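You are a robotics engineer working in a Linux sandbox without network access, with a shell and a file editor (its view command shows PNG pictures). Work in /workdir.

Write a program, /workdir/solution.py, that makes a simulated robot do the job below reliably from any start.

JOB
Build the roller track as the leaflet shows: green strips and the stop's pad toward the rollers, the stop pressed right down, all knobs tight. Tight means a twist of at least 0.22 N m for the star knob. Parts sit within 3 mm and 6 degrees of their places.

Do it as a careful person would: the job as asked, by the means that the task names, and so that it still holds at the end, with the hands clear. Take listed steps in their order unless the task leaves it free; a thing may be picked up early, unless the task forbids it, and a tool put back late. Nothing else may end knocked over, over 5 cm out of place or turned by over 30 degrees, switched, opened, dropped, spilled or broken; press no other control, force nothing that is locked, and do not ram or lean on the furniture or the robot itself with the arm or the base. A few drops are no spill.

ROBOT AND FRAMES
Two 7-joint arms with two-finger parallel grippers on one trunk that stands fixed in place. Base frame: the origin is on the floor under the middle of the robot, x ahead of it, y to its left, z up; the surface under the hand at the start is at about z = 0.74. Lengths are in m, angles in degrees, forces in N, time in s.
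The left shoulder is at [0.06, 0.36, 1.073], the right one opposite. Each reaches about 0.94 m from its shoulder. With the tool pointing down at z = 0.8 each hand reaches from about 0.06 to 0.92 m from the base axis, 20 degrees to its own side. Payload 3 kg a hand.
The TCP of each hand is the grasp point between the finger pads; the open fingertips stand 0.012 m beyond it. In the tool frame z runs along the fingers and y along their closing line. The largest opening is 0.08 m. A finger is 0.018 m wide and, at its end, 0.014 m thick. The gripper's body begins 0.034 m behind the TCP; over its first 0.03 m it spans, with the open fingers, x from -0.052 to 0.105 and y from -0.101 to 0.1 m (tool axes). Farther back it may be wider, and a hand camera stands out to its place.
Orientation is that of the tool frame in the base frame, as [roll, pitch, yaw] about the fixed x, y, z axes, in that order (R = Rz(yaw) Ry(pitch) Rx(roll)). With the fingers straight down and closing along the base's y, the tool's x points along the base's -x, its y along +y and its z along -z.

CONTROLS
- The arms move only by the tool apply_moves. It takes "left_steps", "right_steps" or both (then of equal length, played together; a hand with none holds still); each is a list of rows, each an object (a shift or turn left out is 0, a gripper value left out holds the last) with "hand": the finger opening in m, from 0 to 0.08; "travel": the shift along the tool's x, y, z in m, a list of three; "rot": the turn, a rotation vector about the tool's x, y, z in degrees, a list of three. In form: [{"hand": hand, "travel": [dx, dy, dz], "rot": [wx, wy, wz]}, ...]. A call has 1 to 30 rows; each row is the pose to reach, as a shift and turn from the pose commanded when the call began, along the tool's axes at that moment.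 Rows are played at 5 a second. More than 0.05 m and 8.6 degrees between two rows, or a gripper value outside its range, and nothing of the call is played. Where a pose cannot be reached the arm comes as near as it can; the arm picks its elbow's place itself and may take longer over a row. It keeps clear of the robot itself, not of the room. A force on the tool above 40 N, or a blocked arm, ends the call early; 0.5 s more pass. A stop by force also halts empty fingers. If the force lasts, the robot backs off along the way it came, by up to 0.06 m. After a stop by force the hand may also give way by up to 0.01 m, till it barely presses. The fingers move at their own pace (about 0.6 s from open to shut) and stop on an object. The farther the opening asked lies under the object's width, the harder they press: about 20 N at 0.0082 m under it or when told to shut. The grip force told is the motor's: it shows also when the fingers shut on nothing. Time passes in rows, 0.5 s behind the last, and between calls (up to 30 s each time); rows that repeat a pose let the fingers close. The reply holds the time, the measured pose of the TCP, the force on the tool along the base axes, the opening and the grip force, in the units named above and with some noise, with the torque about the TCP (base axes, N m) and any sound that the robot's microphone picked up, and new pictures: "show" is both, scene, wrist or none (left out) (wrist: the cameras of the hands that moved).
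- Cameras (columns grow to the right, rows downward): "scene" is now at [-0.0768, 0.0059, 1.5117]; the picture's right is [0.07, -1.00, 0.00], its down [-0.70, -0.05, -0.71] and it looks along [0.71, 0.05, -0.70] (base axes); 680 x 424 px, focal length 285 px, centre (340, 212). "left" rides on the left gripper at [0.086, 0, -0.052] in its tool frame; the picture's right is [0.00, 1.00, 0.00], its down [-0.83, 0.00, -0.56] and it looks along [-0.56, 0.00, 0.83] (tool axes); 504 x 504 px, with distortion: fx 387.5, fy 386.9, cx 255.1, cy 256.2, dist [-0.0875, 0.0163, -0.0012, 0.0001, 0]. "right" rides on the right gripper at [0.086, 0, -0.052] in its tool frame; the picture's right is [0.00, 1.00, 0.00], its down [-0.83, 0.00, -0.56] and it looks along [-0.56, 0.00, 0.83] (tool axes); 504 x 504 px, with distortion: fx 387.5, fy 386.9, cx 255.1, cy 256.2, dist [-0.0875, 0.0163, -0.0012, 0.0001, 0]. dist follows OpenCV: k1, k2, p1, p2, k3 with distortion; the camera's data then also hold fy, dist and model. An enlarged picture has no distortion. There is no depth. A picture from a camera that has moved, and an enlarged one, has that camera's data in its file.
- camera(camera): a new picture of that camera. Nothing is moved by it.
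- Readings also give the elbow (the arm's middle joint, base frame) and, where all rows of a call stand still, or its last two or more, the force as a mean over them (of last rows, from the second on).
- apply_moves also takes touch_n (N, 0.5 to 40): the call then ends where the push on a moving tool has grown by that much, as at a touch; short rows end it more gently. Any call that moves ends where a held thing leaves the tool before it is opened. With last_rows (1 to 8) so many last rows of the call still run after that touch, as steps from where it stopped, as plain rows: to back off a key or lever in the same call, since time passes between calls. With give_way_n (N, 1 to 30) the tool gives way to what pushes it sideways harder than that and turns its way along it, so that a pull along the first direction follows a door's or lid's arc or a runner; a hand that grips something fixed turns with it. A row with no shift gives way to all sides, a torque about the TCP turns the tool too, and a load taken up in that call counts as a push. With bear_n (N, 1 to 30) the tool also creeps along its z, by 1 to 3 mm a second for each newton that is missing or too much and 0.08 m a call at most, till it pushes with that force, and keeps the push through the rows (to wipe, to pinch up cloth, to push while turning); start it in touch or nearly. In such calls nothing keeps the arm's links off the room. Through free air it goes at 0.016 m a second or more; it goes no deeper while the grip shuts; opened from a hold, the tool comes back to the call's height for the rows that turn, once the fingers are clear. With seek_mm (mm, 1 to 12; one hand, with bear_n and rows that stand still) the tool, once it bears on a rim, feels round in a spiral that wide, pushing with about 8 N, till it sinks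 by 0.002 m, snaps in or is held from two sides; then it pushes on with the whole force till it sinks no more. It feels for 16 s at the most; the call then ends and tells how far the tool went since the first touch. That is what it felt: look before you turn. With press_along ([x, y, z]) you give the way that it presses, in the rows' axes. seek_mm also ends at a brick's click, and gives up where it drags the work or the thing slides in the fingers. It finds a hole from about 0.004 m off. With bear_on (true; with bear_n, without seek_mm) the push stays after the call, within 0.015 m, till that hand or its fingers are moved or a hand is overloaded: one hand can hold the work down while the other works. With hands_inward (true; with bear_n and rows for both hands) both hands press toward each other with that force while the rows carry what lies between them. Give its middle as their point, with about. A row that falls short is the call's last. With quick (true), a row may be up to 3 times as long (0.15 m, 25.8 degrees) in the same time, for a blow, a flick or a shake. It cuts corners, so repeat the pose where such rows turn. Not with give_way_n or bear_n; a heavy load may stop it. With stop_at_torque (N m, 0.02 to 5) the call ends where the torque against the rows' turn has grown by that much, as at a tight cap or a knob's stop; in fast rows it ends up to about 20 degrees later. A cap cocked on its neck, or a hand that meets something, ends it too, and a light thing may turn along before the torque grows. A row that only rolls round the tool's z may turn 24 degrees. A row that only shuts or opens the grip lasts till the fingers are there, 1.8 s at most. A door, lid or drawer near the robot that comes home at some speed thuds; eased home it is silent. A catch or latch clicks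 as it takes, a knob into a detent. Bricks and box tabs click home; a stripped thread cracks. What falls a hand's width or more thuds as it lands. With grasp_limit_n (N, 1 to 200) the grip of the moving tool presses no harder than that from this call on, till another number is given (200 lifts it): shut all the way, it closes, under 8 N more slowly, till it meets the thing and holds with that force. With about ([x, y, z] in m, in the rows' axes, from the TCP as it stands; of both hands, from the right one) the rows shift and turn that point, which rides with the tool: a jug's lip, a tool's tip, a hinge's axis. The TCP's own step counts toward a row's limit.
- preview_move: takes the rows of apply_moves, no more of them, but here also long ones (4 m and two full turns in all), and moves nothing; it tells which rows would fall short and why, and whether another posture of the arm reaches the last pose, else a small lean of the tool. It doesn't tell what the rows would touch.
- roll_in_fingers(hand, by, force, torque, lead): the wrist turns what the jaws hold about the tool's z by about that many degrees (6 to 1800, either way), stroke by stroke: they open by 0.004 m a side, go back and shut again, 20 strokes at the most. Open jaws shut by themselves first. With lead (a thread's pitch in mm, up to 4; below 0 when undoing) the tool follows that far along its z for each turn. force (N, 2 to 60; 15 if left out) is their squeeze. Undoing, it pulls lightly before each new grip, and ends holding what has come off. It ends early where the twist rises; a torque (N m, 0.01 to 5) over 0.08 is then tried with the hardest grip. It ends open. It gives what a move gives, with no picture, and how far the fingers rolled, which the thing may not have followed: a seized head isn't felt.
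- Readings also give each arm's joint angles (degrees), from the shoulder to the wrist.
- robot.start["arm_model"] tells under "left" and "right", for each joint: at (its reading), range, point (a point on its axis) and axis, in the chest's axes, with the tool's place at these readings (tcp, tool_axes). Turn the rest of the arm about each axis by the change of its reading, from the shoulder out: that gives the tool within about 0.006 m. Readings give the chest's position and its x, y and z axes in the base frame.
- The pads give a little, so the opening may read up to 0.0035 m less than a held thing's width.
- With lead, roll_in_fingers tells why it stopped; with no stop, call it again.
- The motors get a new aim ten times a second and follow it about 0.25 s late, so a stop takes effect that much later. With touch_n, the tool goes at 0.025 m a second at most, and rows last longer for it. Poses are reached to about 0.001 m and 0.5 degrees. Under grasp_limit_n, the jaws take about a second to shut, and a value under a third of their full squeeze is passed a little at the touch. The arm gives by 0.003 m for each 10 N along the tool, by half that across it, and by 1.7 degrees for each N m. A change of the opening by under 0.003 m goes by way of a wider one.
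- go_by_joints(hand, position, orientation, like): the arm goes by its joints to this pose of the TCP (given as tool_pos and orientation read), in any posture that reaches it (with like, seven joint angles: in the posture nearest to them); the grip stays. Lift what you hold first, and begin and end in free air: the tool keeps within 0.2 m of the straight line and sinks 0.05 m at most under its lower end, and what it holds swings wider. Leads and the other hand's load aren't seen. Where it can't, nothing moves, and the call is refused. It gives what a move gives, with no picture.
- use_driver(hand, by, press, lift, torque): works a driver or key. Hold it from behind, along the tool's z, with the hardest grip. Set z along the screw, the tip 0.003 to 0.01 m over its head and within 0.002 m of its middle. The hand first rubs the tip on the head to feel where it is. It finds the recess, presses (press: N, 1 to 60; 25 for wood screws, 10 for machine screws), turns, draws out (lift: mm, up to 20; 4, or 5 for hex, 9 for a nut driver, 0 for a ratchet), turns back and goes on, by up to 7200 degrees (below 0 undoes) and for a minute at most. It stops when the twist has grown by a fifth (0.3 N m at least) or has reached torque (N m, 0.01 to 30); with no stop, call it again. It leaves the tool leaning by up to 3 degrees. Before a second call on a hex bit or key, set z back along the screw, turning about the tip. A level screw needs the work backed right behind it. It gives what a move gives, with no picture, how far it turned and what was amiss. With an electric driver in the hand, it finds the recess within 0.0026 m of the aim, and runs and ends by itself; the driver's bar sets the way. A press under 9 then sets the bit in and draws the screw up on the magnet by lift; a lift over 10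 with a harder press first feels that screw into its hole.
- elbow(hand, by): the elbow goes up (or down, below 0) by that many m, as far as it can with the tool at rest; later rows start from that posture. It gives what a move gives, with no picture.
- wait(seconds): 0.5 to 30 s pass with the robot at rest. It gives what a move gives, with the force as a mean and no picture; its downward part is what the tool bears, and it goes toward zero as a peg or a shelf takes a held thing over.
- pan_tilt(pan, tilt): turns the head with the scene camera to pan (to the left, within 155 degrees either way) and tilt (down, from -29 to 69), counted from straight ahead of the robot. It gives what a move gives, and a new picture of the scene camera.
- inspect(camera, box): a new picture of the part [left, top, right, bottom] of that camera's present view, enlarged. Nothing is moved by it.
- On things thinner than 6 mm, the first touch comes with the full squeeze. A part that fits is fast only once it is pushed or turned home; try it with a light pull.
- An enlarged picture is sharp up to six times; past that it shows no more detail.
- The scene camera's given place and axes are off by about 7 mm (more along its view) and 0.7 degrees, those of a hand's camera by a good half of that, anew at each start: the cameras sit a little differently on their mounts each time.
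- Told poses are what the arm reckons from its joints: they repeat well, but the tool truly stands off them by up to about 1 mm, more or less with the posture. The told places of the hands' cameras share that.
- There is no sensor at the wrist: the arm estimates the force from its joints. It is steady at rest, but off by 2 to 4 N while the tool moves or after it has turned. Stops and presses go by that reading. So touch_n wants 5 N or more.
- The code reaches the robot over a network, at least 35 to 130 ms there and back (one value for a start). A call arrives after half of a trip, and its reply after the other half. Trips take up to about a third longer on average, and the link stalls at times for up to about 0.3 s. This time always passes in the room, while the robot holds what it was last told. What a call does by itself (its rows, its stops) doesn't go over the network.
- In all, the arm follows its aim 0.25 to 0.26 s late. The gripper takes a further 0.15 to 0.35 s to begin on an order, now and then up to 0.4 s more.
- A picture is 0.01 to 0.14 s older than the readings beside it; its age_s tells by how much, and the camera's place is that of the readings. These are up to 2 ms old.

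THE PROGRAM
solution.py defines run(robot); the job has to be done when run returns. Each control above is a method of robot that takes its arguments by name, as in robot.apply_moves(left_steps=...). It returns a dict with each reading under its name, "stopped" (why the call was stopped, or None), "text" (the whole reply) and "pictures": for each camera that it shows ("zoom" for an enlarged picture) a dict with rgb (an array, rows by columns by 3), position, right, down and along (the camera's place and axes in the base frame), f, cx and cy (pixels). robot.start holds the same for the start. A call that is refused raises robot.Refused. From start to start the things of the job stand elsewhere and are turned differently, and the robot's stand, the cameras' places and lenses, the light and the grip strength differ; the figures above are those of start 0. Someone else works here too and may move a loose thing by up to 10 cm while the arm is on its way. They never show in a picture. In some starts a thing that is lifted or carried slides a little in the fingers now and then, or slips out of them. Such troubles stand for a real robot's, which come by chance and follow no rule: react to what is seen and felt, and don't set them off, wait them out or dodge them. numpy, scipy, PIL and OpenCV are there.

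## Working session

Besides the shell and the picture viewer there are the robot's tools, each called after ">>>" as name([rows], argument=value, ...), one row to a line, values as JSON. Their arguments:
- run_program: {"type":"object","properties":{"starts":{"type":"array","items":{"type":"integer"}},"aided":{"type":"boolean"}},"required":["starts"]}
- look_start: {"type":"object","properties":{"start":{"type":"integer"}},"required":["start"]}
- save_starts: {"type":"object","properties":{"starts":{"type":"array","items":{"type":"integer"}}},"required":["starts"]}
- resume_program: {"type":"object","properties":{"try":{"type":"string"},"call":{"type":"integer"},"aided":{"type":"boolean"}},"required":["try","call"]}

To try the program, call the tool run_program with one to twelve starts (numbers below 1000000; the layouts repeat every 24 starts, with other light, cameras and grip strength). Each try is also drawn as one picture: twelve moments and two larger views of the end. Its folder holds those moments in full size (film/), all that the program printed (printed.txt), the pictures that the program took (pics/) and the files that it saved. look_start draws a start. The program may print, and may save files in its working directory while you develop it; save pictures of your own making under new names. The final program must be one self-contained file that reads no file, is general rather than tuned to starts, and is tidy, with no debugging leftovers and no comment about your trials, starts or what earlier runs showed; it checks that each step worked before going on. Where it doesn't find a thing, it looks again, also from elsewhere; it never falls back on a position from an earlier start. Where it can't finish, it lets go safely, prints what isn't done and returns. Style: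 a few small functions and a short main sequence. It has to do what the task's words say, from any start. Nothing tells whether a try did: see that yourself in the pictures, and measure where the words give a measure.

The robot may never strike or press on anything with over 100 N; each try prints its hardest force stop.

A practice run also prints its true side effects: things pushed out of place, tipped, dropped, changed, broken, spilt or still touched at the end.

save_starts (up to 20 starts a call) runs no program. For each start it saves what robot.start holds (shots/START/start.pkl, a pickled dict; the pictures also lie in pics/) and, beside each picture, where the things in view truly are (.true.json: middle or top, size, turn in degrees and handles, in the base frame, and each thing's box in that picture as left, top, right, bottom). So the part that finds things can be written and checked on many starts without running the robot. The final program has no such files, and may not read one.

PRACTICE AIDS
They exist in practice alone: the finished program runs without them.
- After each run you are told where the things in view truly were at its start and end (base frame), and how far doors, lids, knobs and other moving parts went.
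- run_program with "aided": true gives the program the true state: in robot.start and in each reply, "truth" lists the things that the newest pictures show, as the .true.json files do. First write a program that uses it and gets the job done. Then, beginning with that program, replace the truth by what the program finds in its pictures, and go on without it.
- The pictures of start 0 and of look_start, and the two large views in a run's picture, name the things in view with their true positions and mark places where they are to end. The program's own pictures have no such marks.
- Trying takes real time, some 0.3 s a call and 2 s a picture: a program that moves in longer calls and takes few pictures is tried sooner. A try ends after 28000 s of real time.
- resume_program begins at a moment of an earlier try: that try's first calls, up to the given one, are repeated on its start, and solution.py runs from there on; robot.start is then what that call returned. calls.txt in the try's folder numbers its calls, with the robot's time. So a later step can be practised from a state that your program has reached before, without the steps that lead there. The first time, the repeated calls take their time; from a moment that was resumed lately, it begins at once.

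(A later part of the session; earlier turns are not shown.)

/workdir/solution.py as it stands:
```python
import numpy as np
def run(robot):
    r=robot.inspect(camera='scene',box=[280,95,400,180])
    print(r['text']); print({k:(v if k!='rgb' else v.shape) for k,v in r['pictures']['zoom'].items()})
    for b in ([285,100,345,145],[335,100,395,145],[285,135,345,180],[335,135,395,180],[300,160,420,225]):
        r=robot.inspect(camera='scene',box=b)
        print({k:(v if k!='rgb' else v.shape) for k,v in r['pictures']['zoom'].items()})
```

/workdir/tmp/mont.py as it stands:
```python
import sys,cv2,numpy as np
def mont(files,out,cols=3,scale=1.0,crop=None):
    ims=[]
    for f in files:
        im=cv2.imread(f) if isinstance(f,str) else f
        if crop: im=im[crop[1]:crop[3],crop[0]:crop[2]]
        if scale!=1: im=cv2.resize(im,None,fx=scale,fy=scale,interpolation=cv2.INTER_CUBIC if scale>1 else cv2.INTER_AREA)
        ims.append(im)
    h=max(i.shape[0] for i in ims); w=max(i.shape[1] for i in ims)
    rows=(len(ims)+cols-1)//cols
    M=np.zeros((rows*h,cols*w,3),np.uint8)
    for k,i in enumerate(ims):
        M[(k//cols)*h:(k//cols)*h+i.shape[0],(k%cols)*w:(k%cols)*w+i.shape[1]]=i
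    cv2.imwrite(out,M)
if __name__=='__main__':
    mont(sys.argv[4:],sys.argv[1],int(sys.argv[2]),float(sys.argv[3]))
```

>>> run_program(starts=[0], aided=true)

```text
start 0: the program ran to its end; ended at 1 s after 6 calls; force stops 0; side effects: none; picture: runs/003_start0/film.png
truly, at the start (base frame, m): steel roller middle [0.714, 0.352, 0.76], turned -75.0 degrees; steel roller middle [0.743, 0.24, 0.76], turned -75.0 degrees; steel roller middle [0.813, -0.245, 0.76], turned -86.0 degrees; steel roller middle [0.817, -0.303, 0.76], turned -86.0 degrees; brake roller middle [0.729, 0.296, 0.76], turned -75.0 degrees; steel roller middle [0.82, -0.361, 0.76], turned -86.0 degrees; guide rail middle [0.554, 0.192, 0.75], turned -85.0 degrees; guide rail middle [0.606, -0.182, 0.75], turned -92.0 degrees; star knob middle [0.702, -0.508, 0.751], turned -118.0 degrees; star knob middle [0.66, -0.434, 0.751], turned -118.0 degrees; star knob middle [0.783, -0.434, 0.751], turned -103.0 degrees; star knob middle [0.901, -0.448, 0.751], turned -125.0 degrees; end stop middle [0.723, 0.467, 0.766], turned -83.0 degrees; roller cradle middle [0.729, 0.296, 0.749], turned -75.0 degrees; roller cradle middle [0.817, -0.303, 0.749], turned -86.0 degrees
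truly, at the end (base frame, m): steel roller middle [0.714, 0.352, 0.76], turned -75.0 degrees; steel roller middle [0.743, 0.24, 0.76], turned -75.0 degrees; steel roller middle [0.813, -0.245, 0.76], turned -86.0 degrees; steel roller middle [0.817, -0.303, 0.76], turned -86.0 degrees; brake roller middle [0.729, 0.296, 0.76], turned -75.0 degrees; steel roller middle [0.82, -0.361, 0.76], turned -86.0 degrees; guide rail middle [0.554, 0.192, 0.75], turned -85.0 degrees; guide rail middle [0.606, -0.182, 0.75], turned -92.0 degrees; star knob middle [0.702, -0.508, 0.751], turned -118.0 degrees; star knob middle [0.66, -0.434, 0.751], turned -118.0 degrees; star knob middle [0.783, -0.434, 0.751], turned -103.0 degrees; star knob middle [0.901, -0.448, 0.751], turned -125.0 degrees; end stop middle [0.723, 0.467, 0.766], turned -83.0 degrees; roller cradle middle [0.729, 0.296, 0.749], turned -75.0 degrees; roller cradle middle [0.817, -0.303, 0.749], turned -86.0 degrees
4.99 times; it has an f, cx and cy of its own
{'position': array([-0.0768,  0.0059,  1.5117]), 'right': array([ 0.0677, -0.9977,  0.    ]), 'down': array([-0.7016, -0.0476, -0.711 ]), 'along': array([ 0.7093,  0.0482, -0.7032]), 'f': 1421.6, 'cx': 340.0, 'cy': 583.6, 'age_s': 0.055, 'rgb': (424, 680, 3)}
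{'position': array([-0.0768,  0.0059,  1.5117]), 'right': array([ 0.0677, -0.9977,  0.    ]), 'down': array([-0.7016, -0.0476, -0.711 ]), 'along': array([ 0.7093,  0.0482, -0.7032]), 'f': 2685.2, 'cx': 575.6, 'cy': 1055.3, 'age_s': 0.041, 'rgb': (424, 680, 3)}
{'position': array([-0.0768,  0.0059,  1.5117]), 'right': array([ 0.0677, -0.9977,  0.    ]), 'down': array([-0.7016, -0.0476, -0.711 ]), 'along': array([ 0.7093,  0.0482, -0.7032]), 'f': 2685.2, 'cx': 104.4, 'cy': 1055.3, 'age_s': 0.037, 'rgb': (424, 680, 3)}
{'position': array([-0.0768,  0.0059,  1.5117]), 'right': array([ 0.0677, -0.9977,  0.    ]), 'down': array([-0.7016, -0.0476, -0.711 ]), 'along': array([ 0.7093,  0.0482, -0.7032]), 'f': 2685.2, 'cx': 575.6, 'cy': 725.5, 'age_s': 0.023, 'rgb': (424, 680, 3)}
{'position': array([-0.0768,  0.0059,  1.5117]), 'right': array([ 0.0677, -0.9977,  0.    ]), 'down': array([-0.7016, -0.0476, -0.711 ]), 'along': array([ 0.7093,  0.0482, -0.7032]), 'f': 2685.2, 'cx': 104.4, 'cy': 725.5, 'age_s': 0.053, 'rgb': (424, 680, 3)}
{'position': array([-0.0768,  0.0059,  1.5117]), 'right': array([ 0.0677, -0.9977,  0.    ]), 'down': array([-0.7016, -0.0476, -0.711 ]), 'along': array([ 0.7093,  0.0482, -0.7032]), 'f': 1614.9, 'cx': 226.7, 'cy': 322.5, 'age_s': 0.035, 'rgb': (424, 680, 3)}
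```

```bash
cd /workdir; ls -R runs/003_start0; cat runs/003_start0/calls.txt; python3 tmp/mont.py tmp/a.png 2 1.4 runs/003_start0/pics/*zoom*.png
```

```text
runs/003_start0:
calls.txt
film
film.png
pics
printed.txt
solution.py

runs/003_start0/film:
00_0s.png
01_0s.png
02_0s.png
03_0s.png
04_0s.png
05_0s.png
06_1s.png
07_1s.png
08_1s.png
09_1s.png
10_1s.png
11_1s.png

runs/003_start0/pics:
000_left.json
000_left.png
000_right.json
000_right.png
000_scene.json
000_scene.png
001_zoom.json
001_zoom.png
002_zoom.json
002_zoom.png
003_zoom.json
003_zoom.png
004_zoom.json
004_zoom.png
005_zoom.json
005_zoom.png
006_zoom.json
006_zoom.png
1 0.1 s inspect
2 0.2 s inspect
3 0.4 s inspect
4 0.5 s inspect
5 0.6 s inspect
6 0.8 s inspect
```

View /workdir/tmp/a.png

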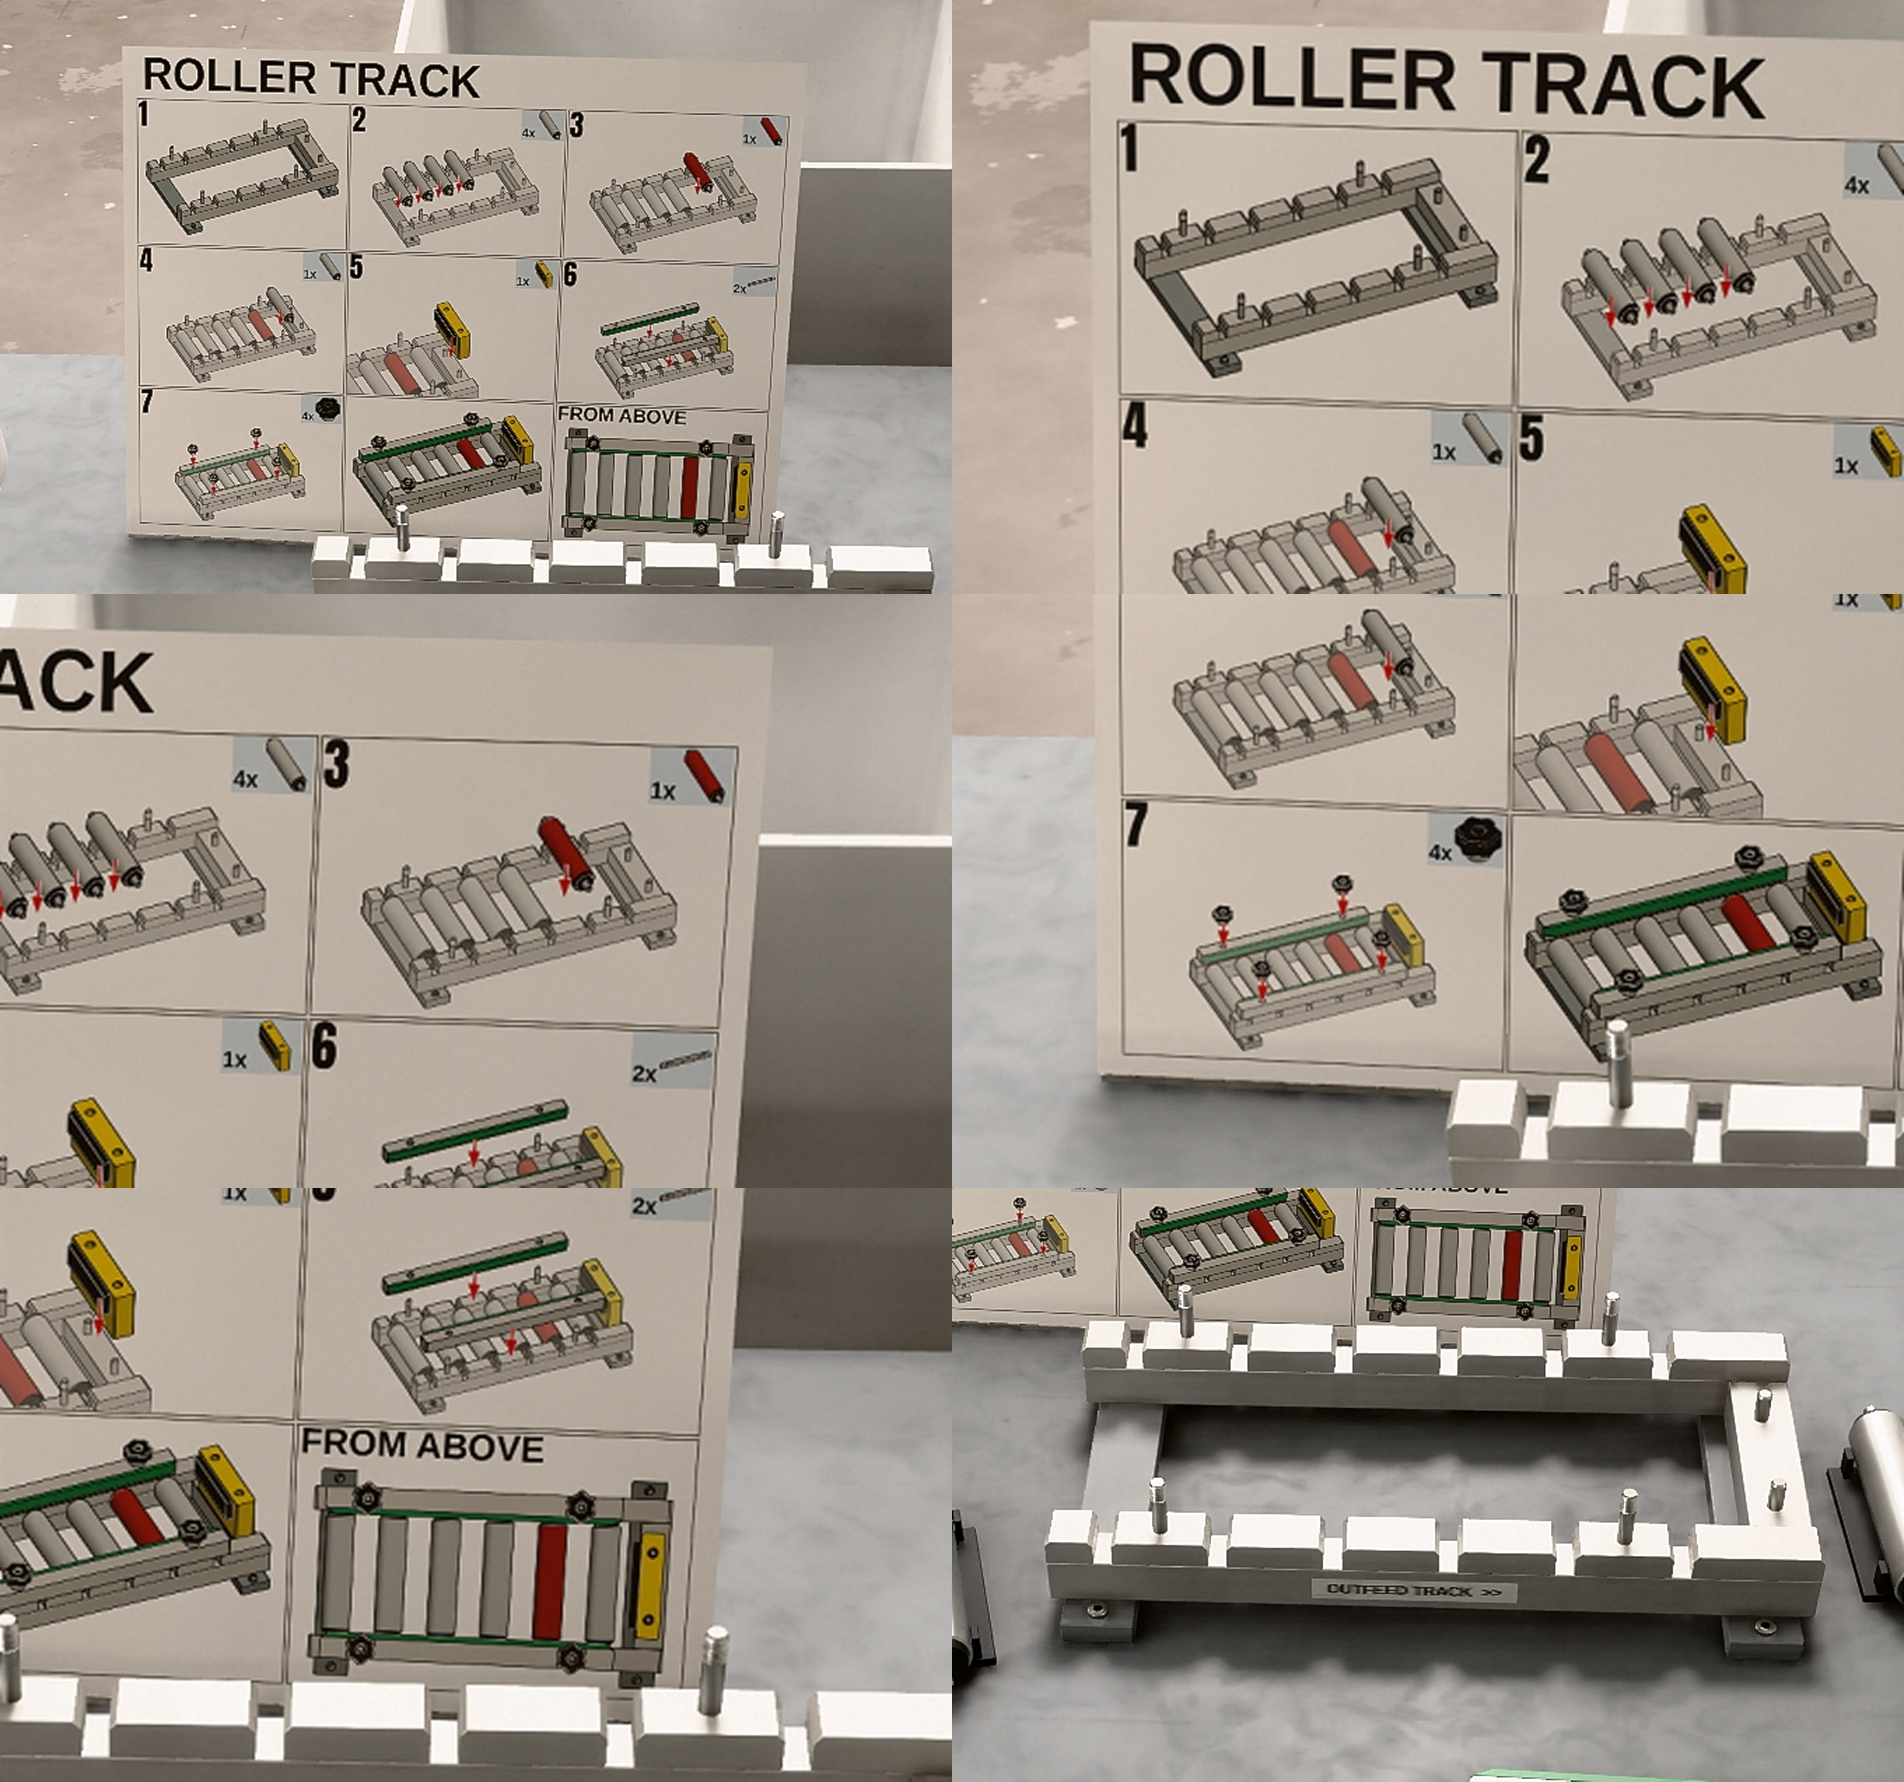

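```bash
cd /workdir; mkdir -p dev; cat > dev/base.py <<'E'
import numpy as np, cv2, pickle
from scipy.spatial.transform import Rotation as Rot
np.set_printoptions(precision=4,suppress=True,linewidth=200)
def down(yaw=0.0, lean=0.0, toward=0.0):
    R=Rot.from_euler('xyz',[180,0,180+yaw],degrees=True)
    a=np.radians(toward)
    return Rot.from_rotvec(np.array([np.sin(a),-np.cos(a),0])*np.radians(lean))*R
class Arm:
    def __init__(s,robot,side):
        s.robot,s.side=robot,side; s.note(robot.start)
    def note(s,r):
        s.r=r
        s.pos=np.array(r[s.side+'_tool_pos'],float)
        s.rot=Rot.from_euler('xyz',r[s.side+'_orientation'],degrees=True)
        s.width=r[s.side+'_width']; s.force=np.array(r[s.side+'_wrist_force']); s.q=r[s.side+'_joint angles']
        return r
    def rows(s,pos,rot,hand=None,step=0.04,turn=8.0,hold=0):
        d=s.rot.inv().apply(np.asarray(pos)-s.pos); w=(s.rot.inv()*rot).as_rotvec(degrees=True)
        n=int(max(1,np.ceil(np.linalg.norm(d)/step),np.ceil(np.linalg.norm(w)/turn)))
        rows=[dict(travel=list(map(float,d*k/n)),rot=list(map(float,w*k/n))) for k in list(range(1,n+1))+[n]*hold]
        if hand is not None:
            for r in rows: r['hand']=hand
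        return rows
    def move(s,pos=None,rot=None,hand=None,step=0.04,turn=8.0,hold=0,**kw):
        pos=s.pos if pos is None else np.array(pos,float); rot=s.rot if rot is None else rot
        r=s.note(s.robot.apply_moves(**{s.side+'_steps':s.rows(pos,rot,hand,step,turn,hold)},**kw))
        print(s.side,'t',r['time'],'at',s.pos,'err',(s.pos-pos)*1000,(s.rot*rot.inv()).as_rotvec(degrees=True).round(2),'F',s.force,'w',s.width,r[s.side+'_grip_force'],'q',s.q,r['stopped'])
        return r
    def pic(s,box=None):
        if box is None: return s.robot.camera(camera=s.side)['pictures'][s.side]
        return s.robot.inspect(camera=s.side,box=box)['pictures']['zoom']
E
cat dev/base.py > solution.py; cat >> solution.py <<'E'
def run(robot):
    L,R=Arm(robot,'left'),Arm(robot,'right')
    r=R.move([0.66,0.0,0.98],down(0)); print(r['text']); print(r.keys())
    r=R.move([0.66,0.0,0.98],down(0))
    r=robot.camera(camera='right'); print(r['text'], r.keys())
    R.pic([0,0,504,504])
    for b in ([0,100,252,352],[252,100,504,352],[126,100,378,352]): R.pic(b)
    R.move([0.66,-0.12,0.88],down(0)); R.pic([0,0,504,504])
    for b in ([0,150,252,402],[252,150,504,402],[126,150,378,402]): R.pic(b)
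    R.move([0.72,-0.30,0.88],down(0)); R.pic([0,0,504,504]); R.pic([126,150,378,402])
    R.move([0.64,-0.434,0.83],down(0)); R.pic([0,0,504,504]); R.pic([170,200,340,370])
    R.move([0.64,-0.434,0.95],down(0))
    L.move([0.68,0.46,0.90],down(0)); L.pic([0,0,504,504])
    L.move([0.72,0.52,0.88],down(-90)); L.pic([0,0,504,504])
    L.move([0.68,0.30,0.90],down(0)); L.pic([0,0,504,504])
    L.move([0.54,0.20,0.96],down(0)); L.pic([0,0,504,504])
    L.move([0.554,0.192,0.90],down(90)); L.pic([0,0,504,504])
    L.move([0.54,0.3,1.05],down(0))
    robot.inspect(camera='scene',box=[455,195,515,240])
    robot.inspect(camera='scene',box=[220,180,310,235])
E
```

```text
(no output)
```

>>> run_program(starts=[0], aided=true)

```text
start 0: the program ran to its end; ended at 29 s after 32 calls; force stops 0; side effects: none; picture: runs/004_start0/film.png
truly, at the start (base frame, m): steel roller middle [0.714, 0.352, 0.76], turned -75.0 degrees; steel roller middle [0.743, 0.24, 0.76], turned -75.0 degrees; steel roller middle [0.813, -0.245, 0.76], turned -86.0 degrees; steel roller middle [0.817, -0.303, 0.76], turned -86.0 degrees; brake roller middle [0.729, 0.296, 0.76], turned -75.0 degrees; steel roller middle [0.82, -0.361, 0.76], turned -86.0 degrees; guide rail middle [0.554, 0.192, 0.75], turned -85.0 degrees; guide rail middle [0.606, -0.182, 0.75], turned -92.0 degrees; star knob middle [0.702, -0.508, 0.751], turned -118.0 degrees; star knob middle [0.66, -0.434, 0.751], turned -118.0 degrees; star knob middle [0.783, -0.434, 0.751], turned -103.0 degrees; star knob middle [0.901, -0.448, 0.751], turned -125.0 degrees; end stop middle [0.723, 0.467, 0.766], turned -83.0 degrees; roller cradle middle [0.729, 0.296, 0.749], turned -75.0 degrees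; roller cradle middle [0.817, -0.303, 0.749], turned -86.0 degrees
truly, at the end (base frame, m): steel roller middle [0.714, 0.352, 0.76], turned -75.0 degrees; steel roller middle [0.743, 0.24, 0.76], turned -75.0 degrees; steel roller middle [0.813, -0.245, 0.76], turned -86.0 degrees; steel roller middle [0.817, -0.303, 0.76], turned -86.0 degrees; brake roller middle [0.729, 0.296, 0.76], turned -75.0 degrees; steel roller middle [0.82, -0.361, 0.76], turned -86.0 degrees; guide rail middle [0.554, 0.192, 0.75], turned -85.0 degrees; guide rail middle [0.606, -0.182, 0.75], turned -92.0 degrees; star knob middle [0.702, -0.508, 0.751], turned -118.0 degrees; star knob middle [0.66, -0.434, 0.751], turned -118.0 degrees; star knob middle [0.783, -0.434, 0.751], turned -103.0 degrees; star knob middle [0.901, -0.448, 0.751], turned -125.0 degrees; end stop middle [0.723, 0.467, 0.766], turned -83.0 degrees; roller cradle middle [0.817, -0.303, 0.749], turned -86.0 degrees; roller cradle middle [0.729, 0.296, 0.749], turned -75.0 degrees
bow: [0.272, -0.2552, 1.298]
right joints allow a turn about the tool's z of: [90.0, -260.0]
chest position: [-0.0001, -0.0001, 1.073]
chest axes: [[1.0, 0.0001, 0.0001], [-0.0001, 1.0, 0.0002], [-0.0001, -0.0002, 1.0]]
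head pan, tilt: [3.9, 44.7]
dict_keys(['stopped', 'text', 'time', 'left_tool_pos', 'left_orientation', 'left_wrist_force', 'left_ft_torque', 'left_width', 'left_grip_force', 'left_joint angles', 'left_elbow', 'right_tool_pos', 'right_orientation', 'right_wrist_force', 'right_ft_torque', 'right_width', 'right_grip_force', 'right_joint angles', 'right_elbow', "right joints allow a turn about the tool's z of", 'chest position', 'chest axes', 'head pan, tilt', 'truth', 'pictures'])
right t 3.0 at [0.6594 0.0001 0.9796] err [-0.6  0.1 -0.4] [-0.   0.  -0.1] F [-0.5  0.8 -1.9] w 0.0801 0.1 q [22.8, 31.8, 10.2, 87.4, -6.1, 61.3, 34.5] None
taken dict_keys(['stopped', 'text', 'taken', 'truth', 'pictures'])
right t 5.1 at [ 0.6607 -0.119   0.8797] err [ 0.7  1.  -0.3] [ 0.1 -0.1  0.1] F [ 0.7  0.7 -0.8] w 0.0801 0.2 q [14.7, 30.7, 7.8, 105.2, -5.5, 44.3, 25.2] None
right t 7.2 at [ 0.7206 -0.3003  0.8806] err [ 0.6 -0.3  0.6] [0.2 0.  0.2] F [ 0.5  1.  -0.9] w 0.0801 0.0 q [1.0, 33.0, 4.6, 100.9, -3.3, 46.2, 7.0] None
right t 9.9 at [ 0.6409 -0.4339  0.8306] err [0.9 0.1 0.6] [ 0.  -0.1  0.1] F [ 0.8 -0.7 -2. ] w 0.0801 0.0 q [-9.6, 27.6, 2.3, 119.5, -2.0, 32.8, -6.0] None
right t 12.1 at [ 0.6399 -0.434   0.9499] err [-0.1  0.  -0.1] [ 0.  -0.1  0.1] F [ 0.4  1.8 -0.2] w 0.0801 0.0 q [-9.9, 14.5, 2.7, 118.5, -0.9, 46.9, -6.7] None
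left t 13.9 at [0.6806 0.4608 0.9005] err [0.6 0.8 0.5] [-0.1  0.1 -0.1] F [-0.3  0.5  0.5] w 0.0801 0.0 q [-7.8, 25.8, -1.5, 109.3, 1.1, 45.0, -10.1] None
left t 17.1 at [0.7192 0.5195 0.8802] err [-0.8 -0.5  0.2] [ 0.1 -0.2 -0.1] F [-2.9  0.4 -1.3] w 0.0801 0.1 q [-24.8, 36.0, 12.8, 96.8, -10.1, 48.2, -97.6] None
left t 20.3 at [0.6809 0.2994 0.8998] err [ 0.9 -0.6 -0.2] [ 0.  -0.1  0.4] F [-1.3  0.9  0.1] w 0.0801 0.1 q [4.2, 25.1, 1.5, 110.7, -0.9, 44.2, 6.5] None
left t 22.1 at [0.5403 0.2014 0.9597] err [ 0.3  1.4 -0.3] [0. 0. 0.] F [0.5 0.9 0.4] w 0.0801 0.0 q [11.8, 1.7, 6.5, 134.4, -0.3, 43.8, 18.5] None
left t 25.2 at [0.5543 0.1918 0.8998] err [ 0.3 -0.2 -0.2] [-0.   0.4  0. ] F [0.7 1.3 2. ] w 0.0801 0.0 q [17.3, 10.9, 1.4, 132.7, -0.3, 36.8, 109.0] None
left t 28.4 at [0.5395 0.3001 1.0506] err [-0.5  0.1  0.6] [-0.2 -0.2 -0.2] F [-0.2  0.7 -0.4] w 0.0801 0.0 q [10.7, -9.8, -3.5, 133.0, -0.6, 56.6, 7.4] None
```

```bash
cd /workdir; head -30 runs/004_start0/printed.txt; ls runs/004_start0/pics/*.png; P=runs/004_start0/pics; python3 tmp/mont.py tmp/a.png 3 1.2 $(ls $P/*.png | grep -v 000_ | head -9); python3 tmp/mont.py tmp/b.png 3 1.0 $(ls $P/*.png | grep -v 000_ | tail -n +10)
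```

```text
right t 2.2 at [ 0.6599 -0.0003  0.98  ] err [-0.1 -0.3  0. ] [-0.1  0.1 -0.1] F [ 0.2  0.9 -1.1] w 0.0801 0.0 q [22.9, 31.9, 10.1, 87.1, -6.2, 61.7, 34.6] None
time: 2.2
left_tool_pos: [0.5623, 0.3395, 1.03]
left_orientation: [180.0, 0.0, 179.8]
left_wrist_force: [-0.5, 1.2, 1.4]
left_ft_torque: [-0.36, 0.03, 0.09]
left_width: 0.0801
left_grip_force: 0.1
left_joint angles: [-0.9, -4.9, 3.1, 130.7, 0.3, 54.1, 1.9]
left_elbow: [0.1149, 0.356, 1.3949]
right_tool_pos: [0.6599, -0.0003, 0.98]
right_orientation: [-179.9, -0.1, 179.9]
right_wrist_force: [0.2, 0.9, -1.1]
right_ft_torque: [-0.16, 0.22, 0.09]
right_width: 0.0801
right_grip_force: 0.0
right_joint angles: [22.9, 31.9, 10.1, 87.1, -6.2, 61.7, 34.6]
right_elbow: [0.272, -0.2552, 1.298]
right joints allow a turn about the tool's z of: [90.0, -260.0]
chest position: [-0.0001, -0.0001, 1.073]
chest axes: [[1.0, 0.0001, 0.0001], [-0.0001, 1.0, 0.0002], [-0.0001, -0.0002, 1.0]]
head pan, tilt: [3.9, 44.7]
dict_keys(['stopped', 'text', 'time', 'left_tool_pos', 'left_orientation', 'left_wrist_force', 'left_ft_torque', 'left_width', 'left_grip_force', 'left_joint angles', 'left_elbow', 'right_tool_pos', 'right_orientation', 'right_wrist_force', 'right_ft_torque', 'right_width', 'right_grip_force', 'right_joint angles', 'right_elbow', "right joints allow a turn about the tool's z of", 'chest position', 'chest axes', 'head pan, tilt', 'truth', 'pictures'])
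right t 3.0 at [0.6594 0.0001 0.9796] err [-0.6  0.1 -0.4] [-0.   0.  -0.1] F [-0.5  0.8 -1.9] w 0.0801 0.1 q [22.8, 31.8, 10.2, 87.4, -6.1, 61.3, 34.5] None
taken dict_keys(['stopped', 'text', 'taken', 'truth', 'pictures'])
right t 5.1 at [ 0.6607 -0.119   0.8797] err [ 0.7  1.  -0.3] [ 0.1 -0.1  0.1] F [ 0.7  0.7 -0.8] w 0.0801 0.2 q [14.7, 30.7, 7.8, 105.2, -5.5, 44.3, 25.2] None
right t 7.2 at [ 0.7206 -0.3003  0.8806] err [ 0.6 -0.3  0.6] [0.2 0.  0.2] F [ 0.5  1.  -0.9] w 0.0801 0.0 q [1.0, 33.0, 4.6, 100.9, -3.3, 46.2, 7.0] None
right t 9.9 at [ 0.6409 -0.4339  0.8306] err [0.9 0.1 0.6] [ 0.  -0.1  0.1] F [ 0.8 -0.7 -2. ] w 0.0801 0.0 q [-9.6, 27.6, 2.3, 119.5, -2.0, 32.8, -6.0] None
right t 12.1 at [ 0.6399 -0.434   0.9499] err [-0.1  0.  -0.1] [ 0.  -0.1  0.1] F [ 0.4  1.8 -0.2] w 0.0801 0.0 q [-9.9, 14.5, 2.7, 118.5, -0.9, 46.9, -6.7] None
left t 13.9 at [0.6806 0.4608 0.9005] err [0.6 0.8 0.5] [-0.1  0.1 -0.1] F [-0.3  0.5  0.5] w 0.0801 0.0 q [-7.8, 25.8, -1.5, 109.3, 1.1, 45.0, -10.1] None
runs/004_start0/pics/000_left.png
runs/004_start0/pics/000_right.png
runs/004_start0/pics/000_scene.png
runs/004_start0/pics/003_right.png
runs/004_start0/pics/004_zoom.png
runs/004_start0/pics/005_zoom.png
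runs/004_start0/pics/006_zoom.png
runs/004_start0/pics/007_zoom.png
runs/004_start0/pics/010_zoom.png
runs/004_start0/pics/011_zoom.png
runs/004_start0/pics/012_zoom.png
runs/004_start0/pics/013_zoom.png
runs/004_start0/pics/015_zoom.png
runs/004_start0/pics/016_zoom.png
runs/004_start0/pics/018_zoom.png
runs/004_start0/pics/019_zoom.png
runs/004_start0/pics/023_zoom.png
runs/004_start0/pics/026_zoom.png
runs/004_start0/pics/028_zoom.png
runs/004_start0/pics/030_zoom.png
runs/004_start0/pics/033_zoom.png
runs/004_start0/pics/036_zoom.png
runs/004_start0/pics/037_zoom.png
```

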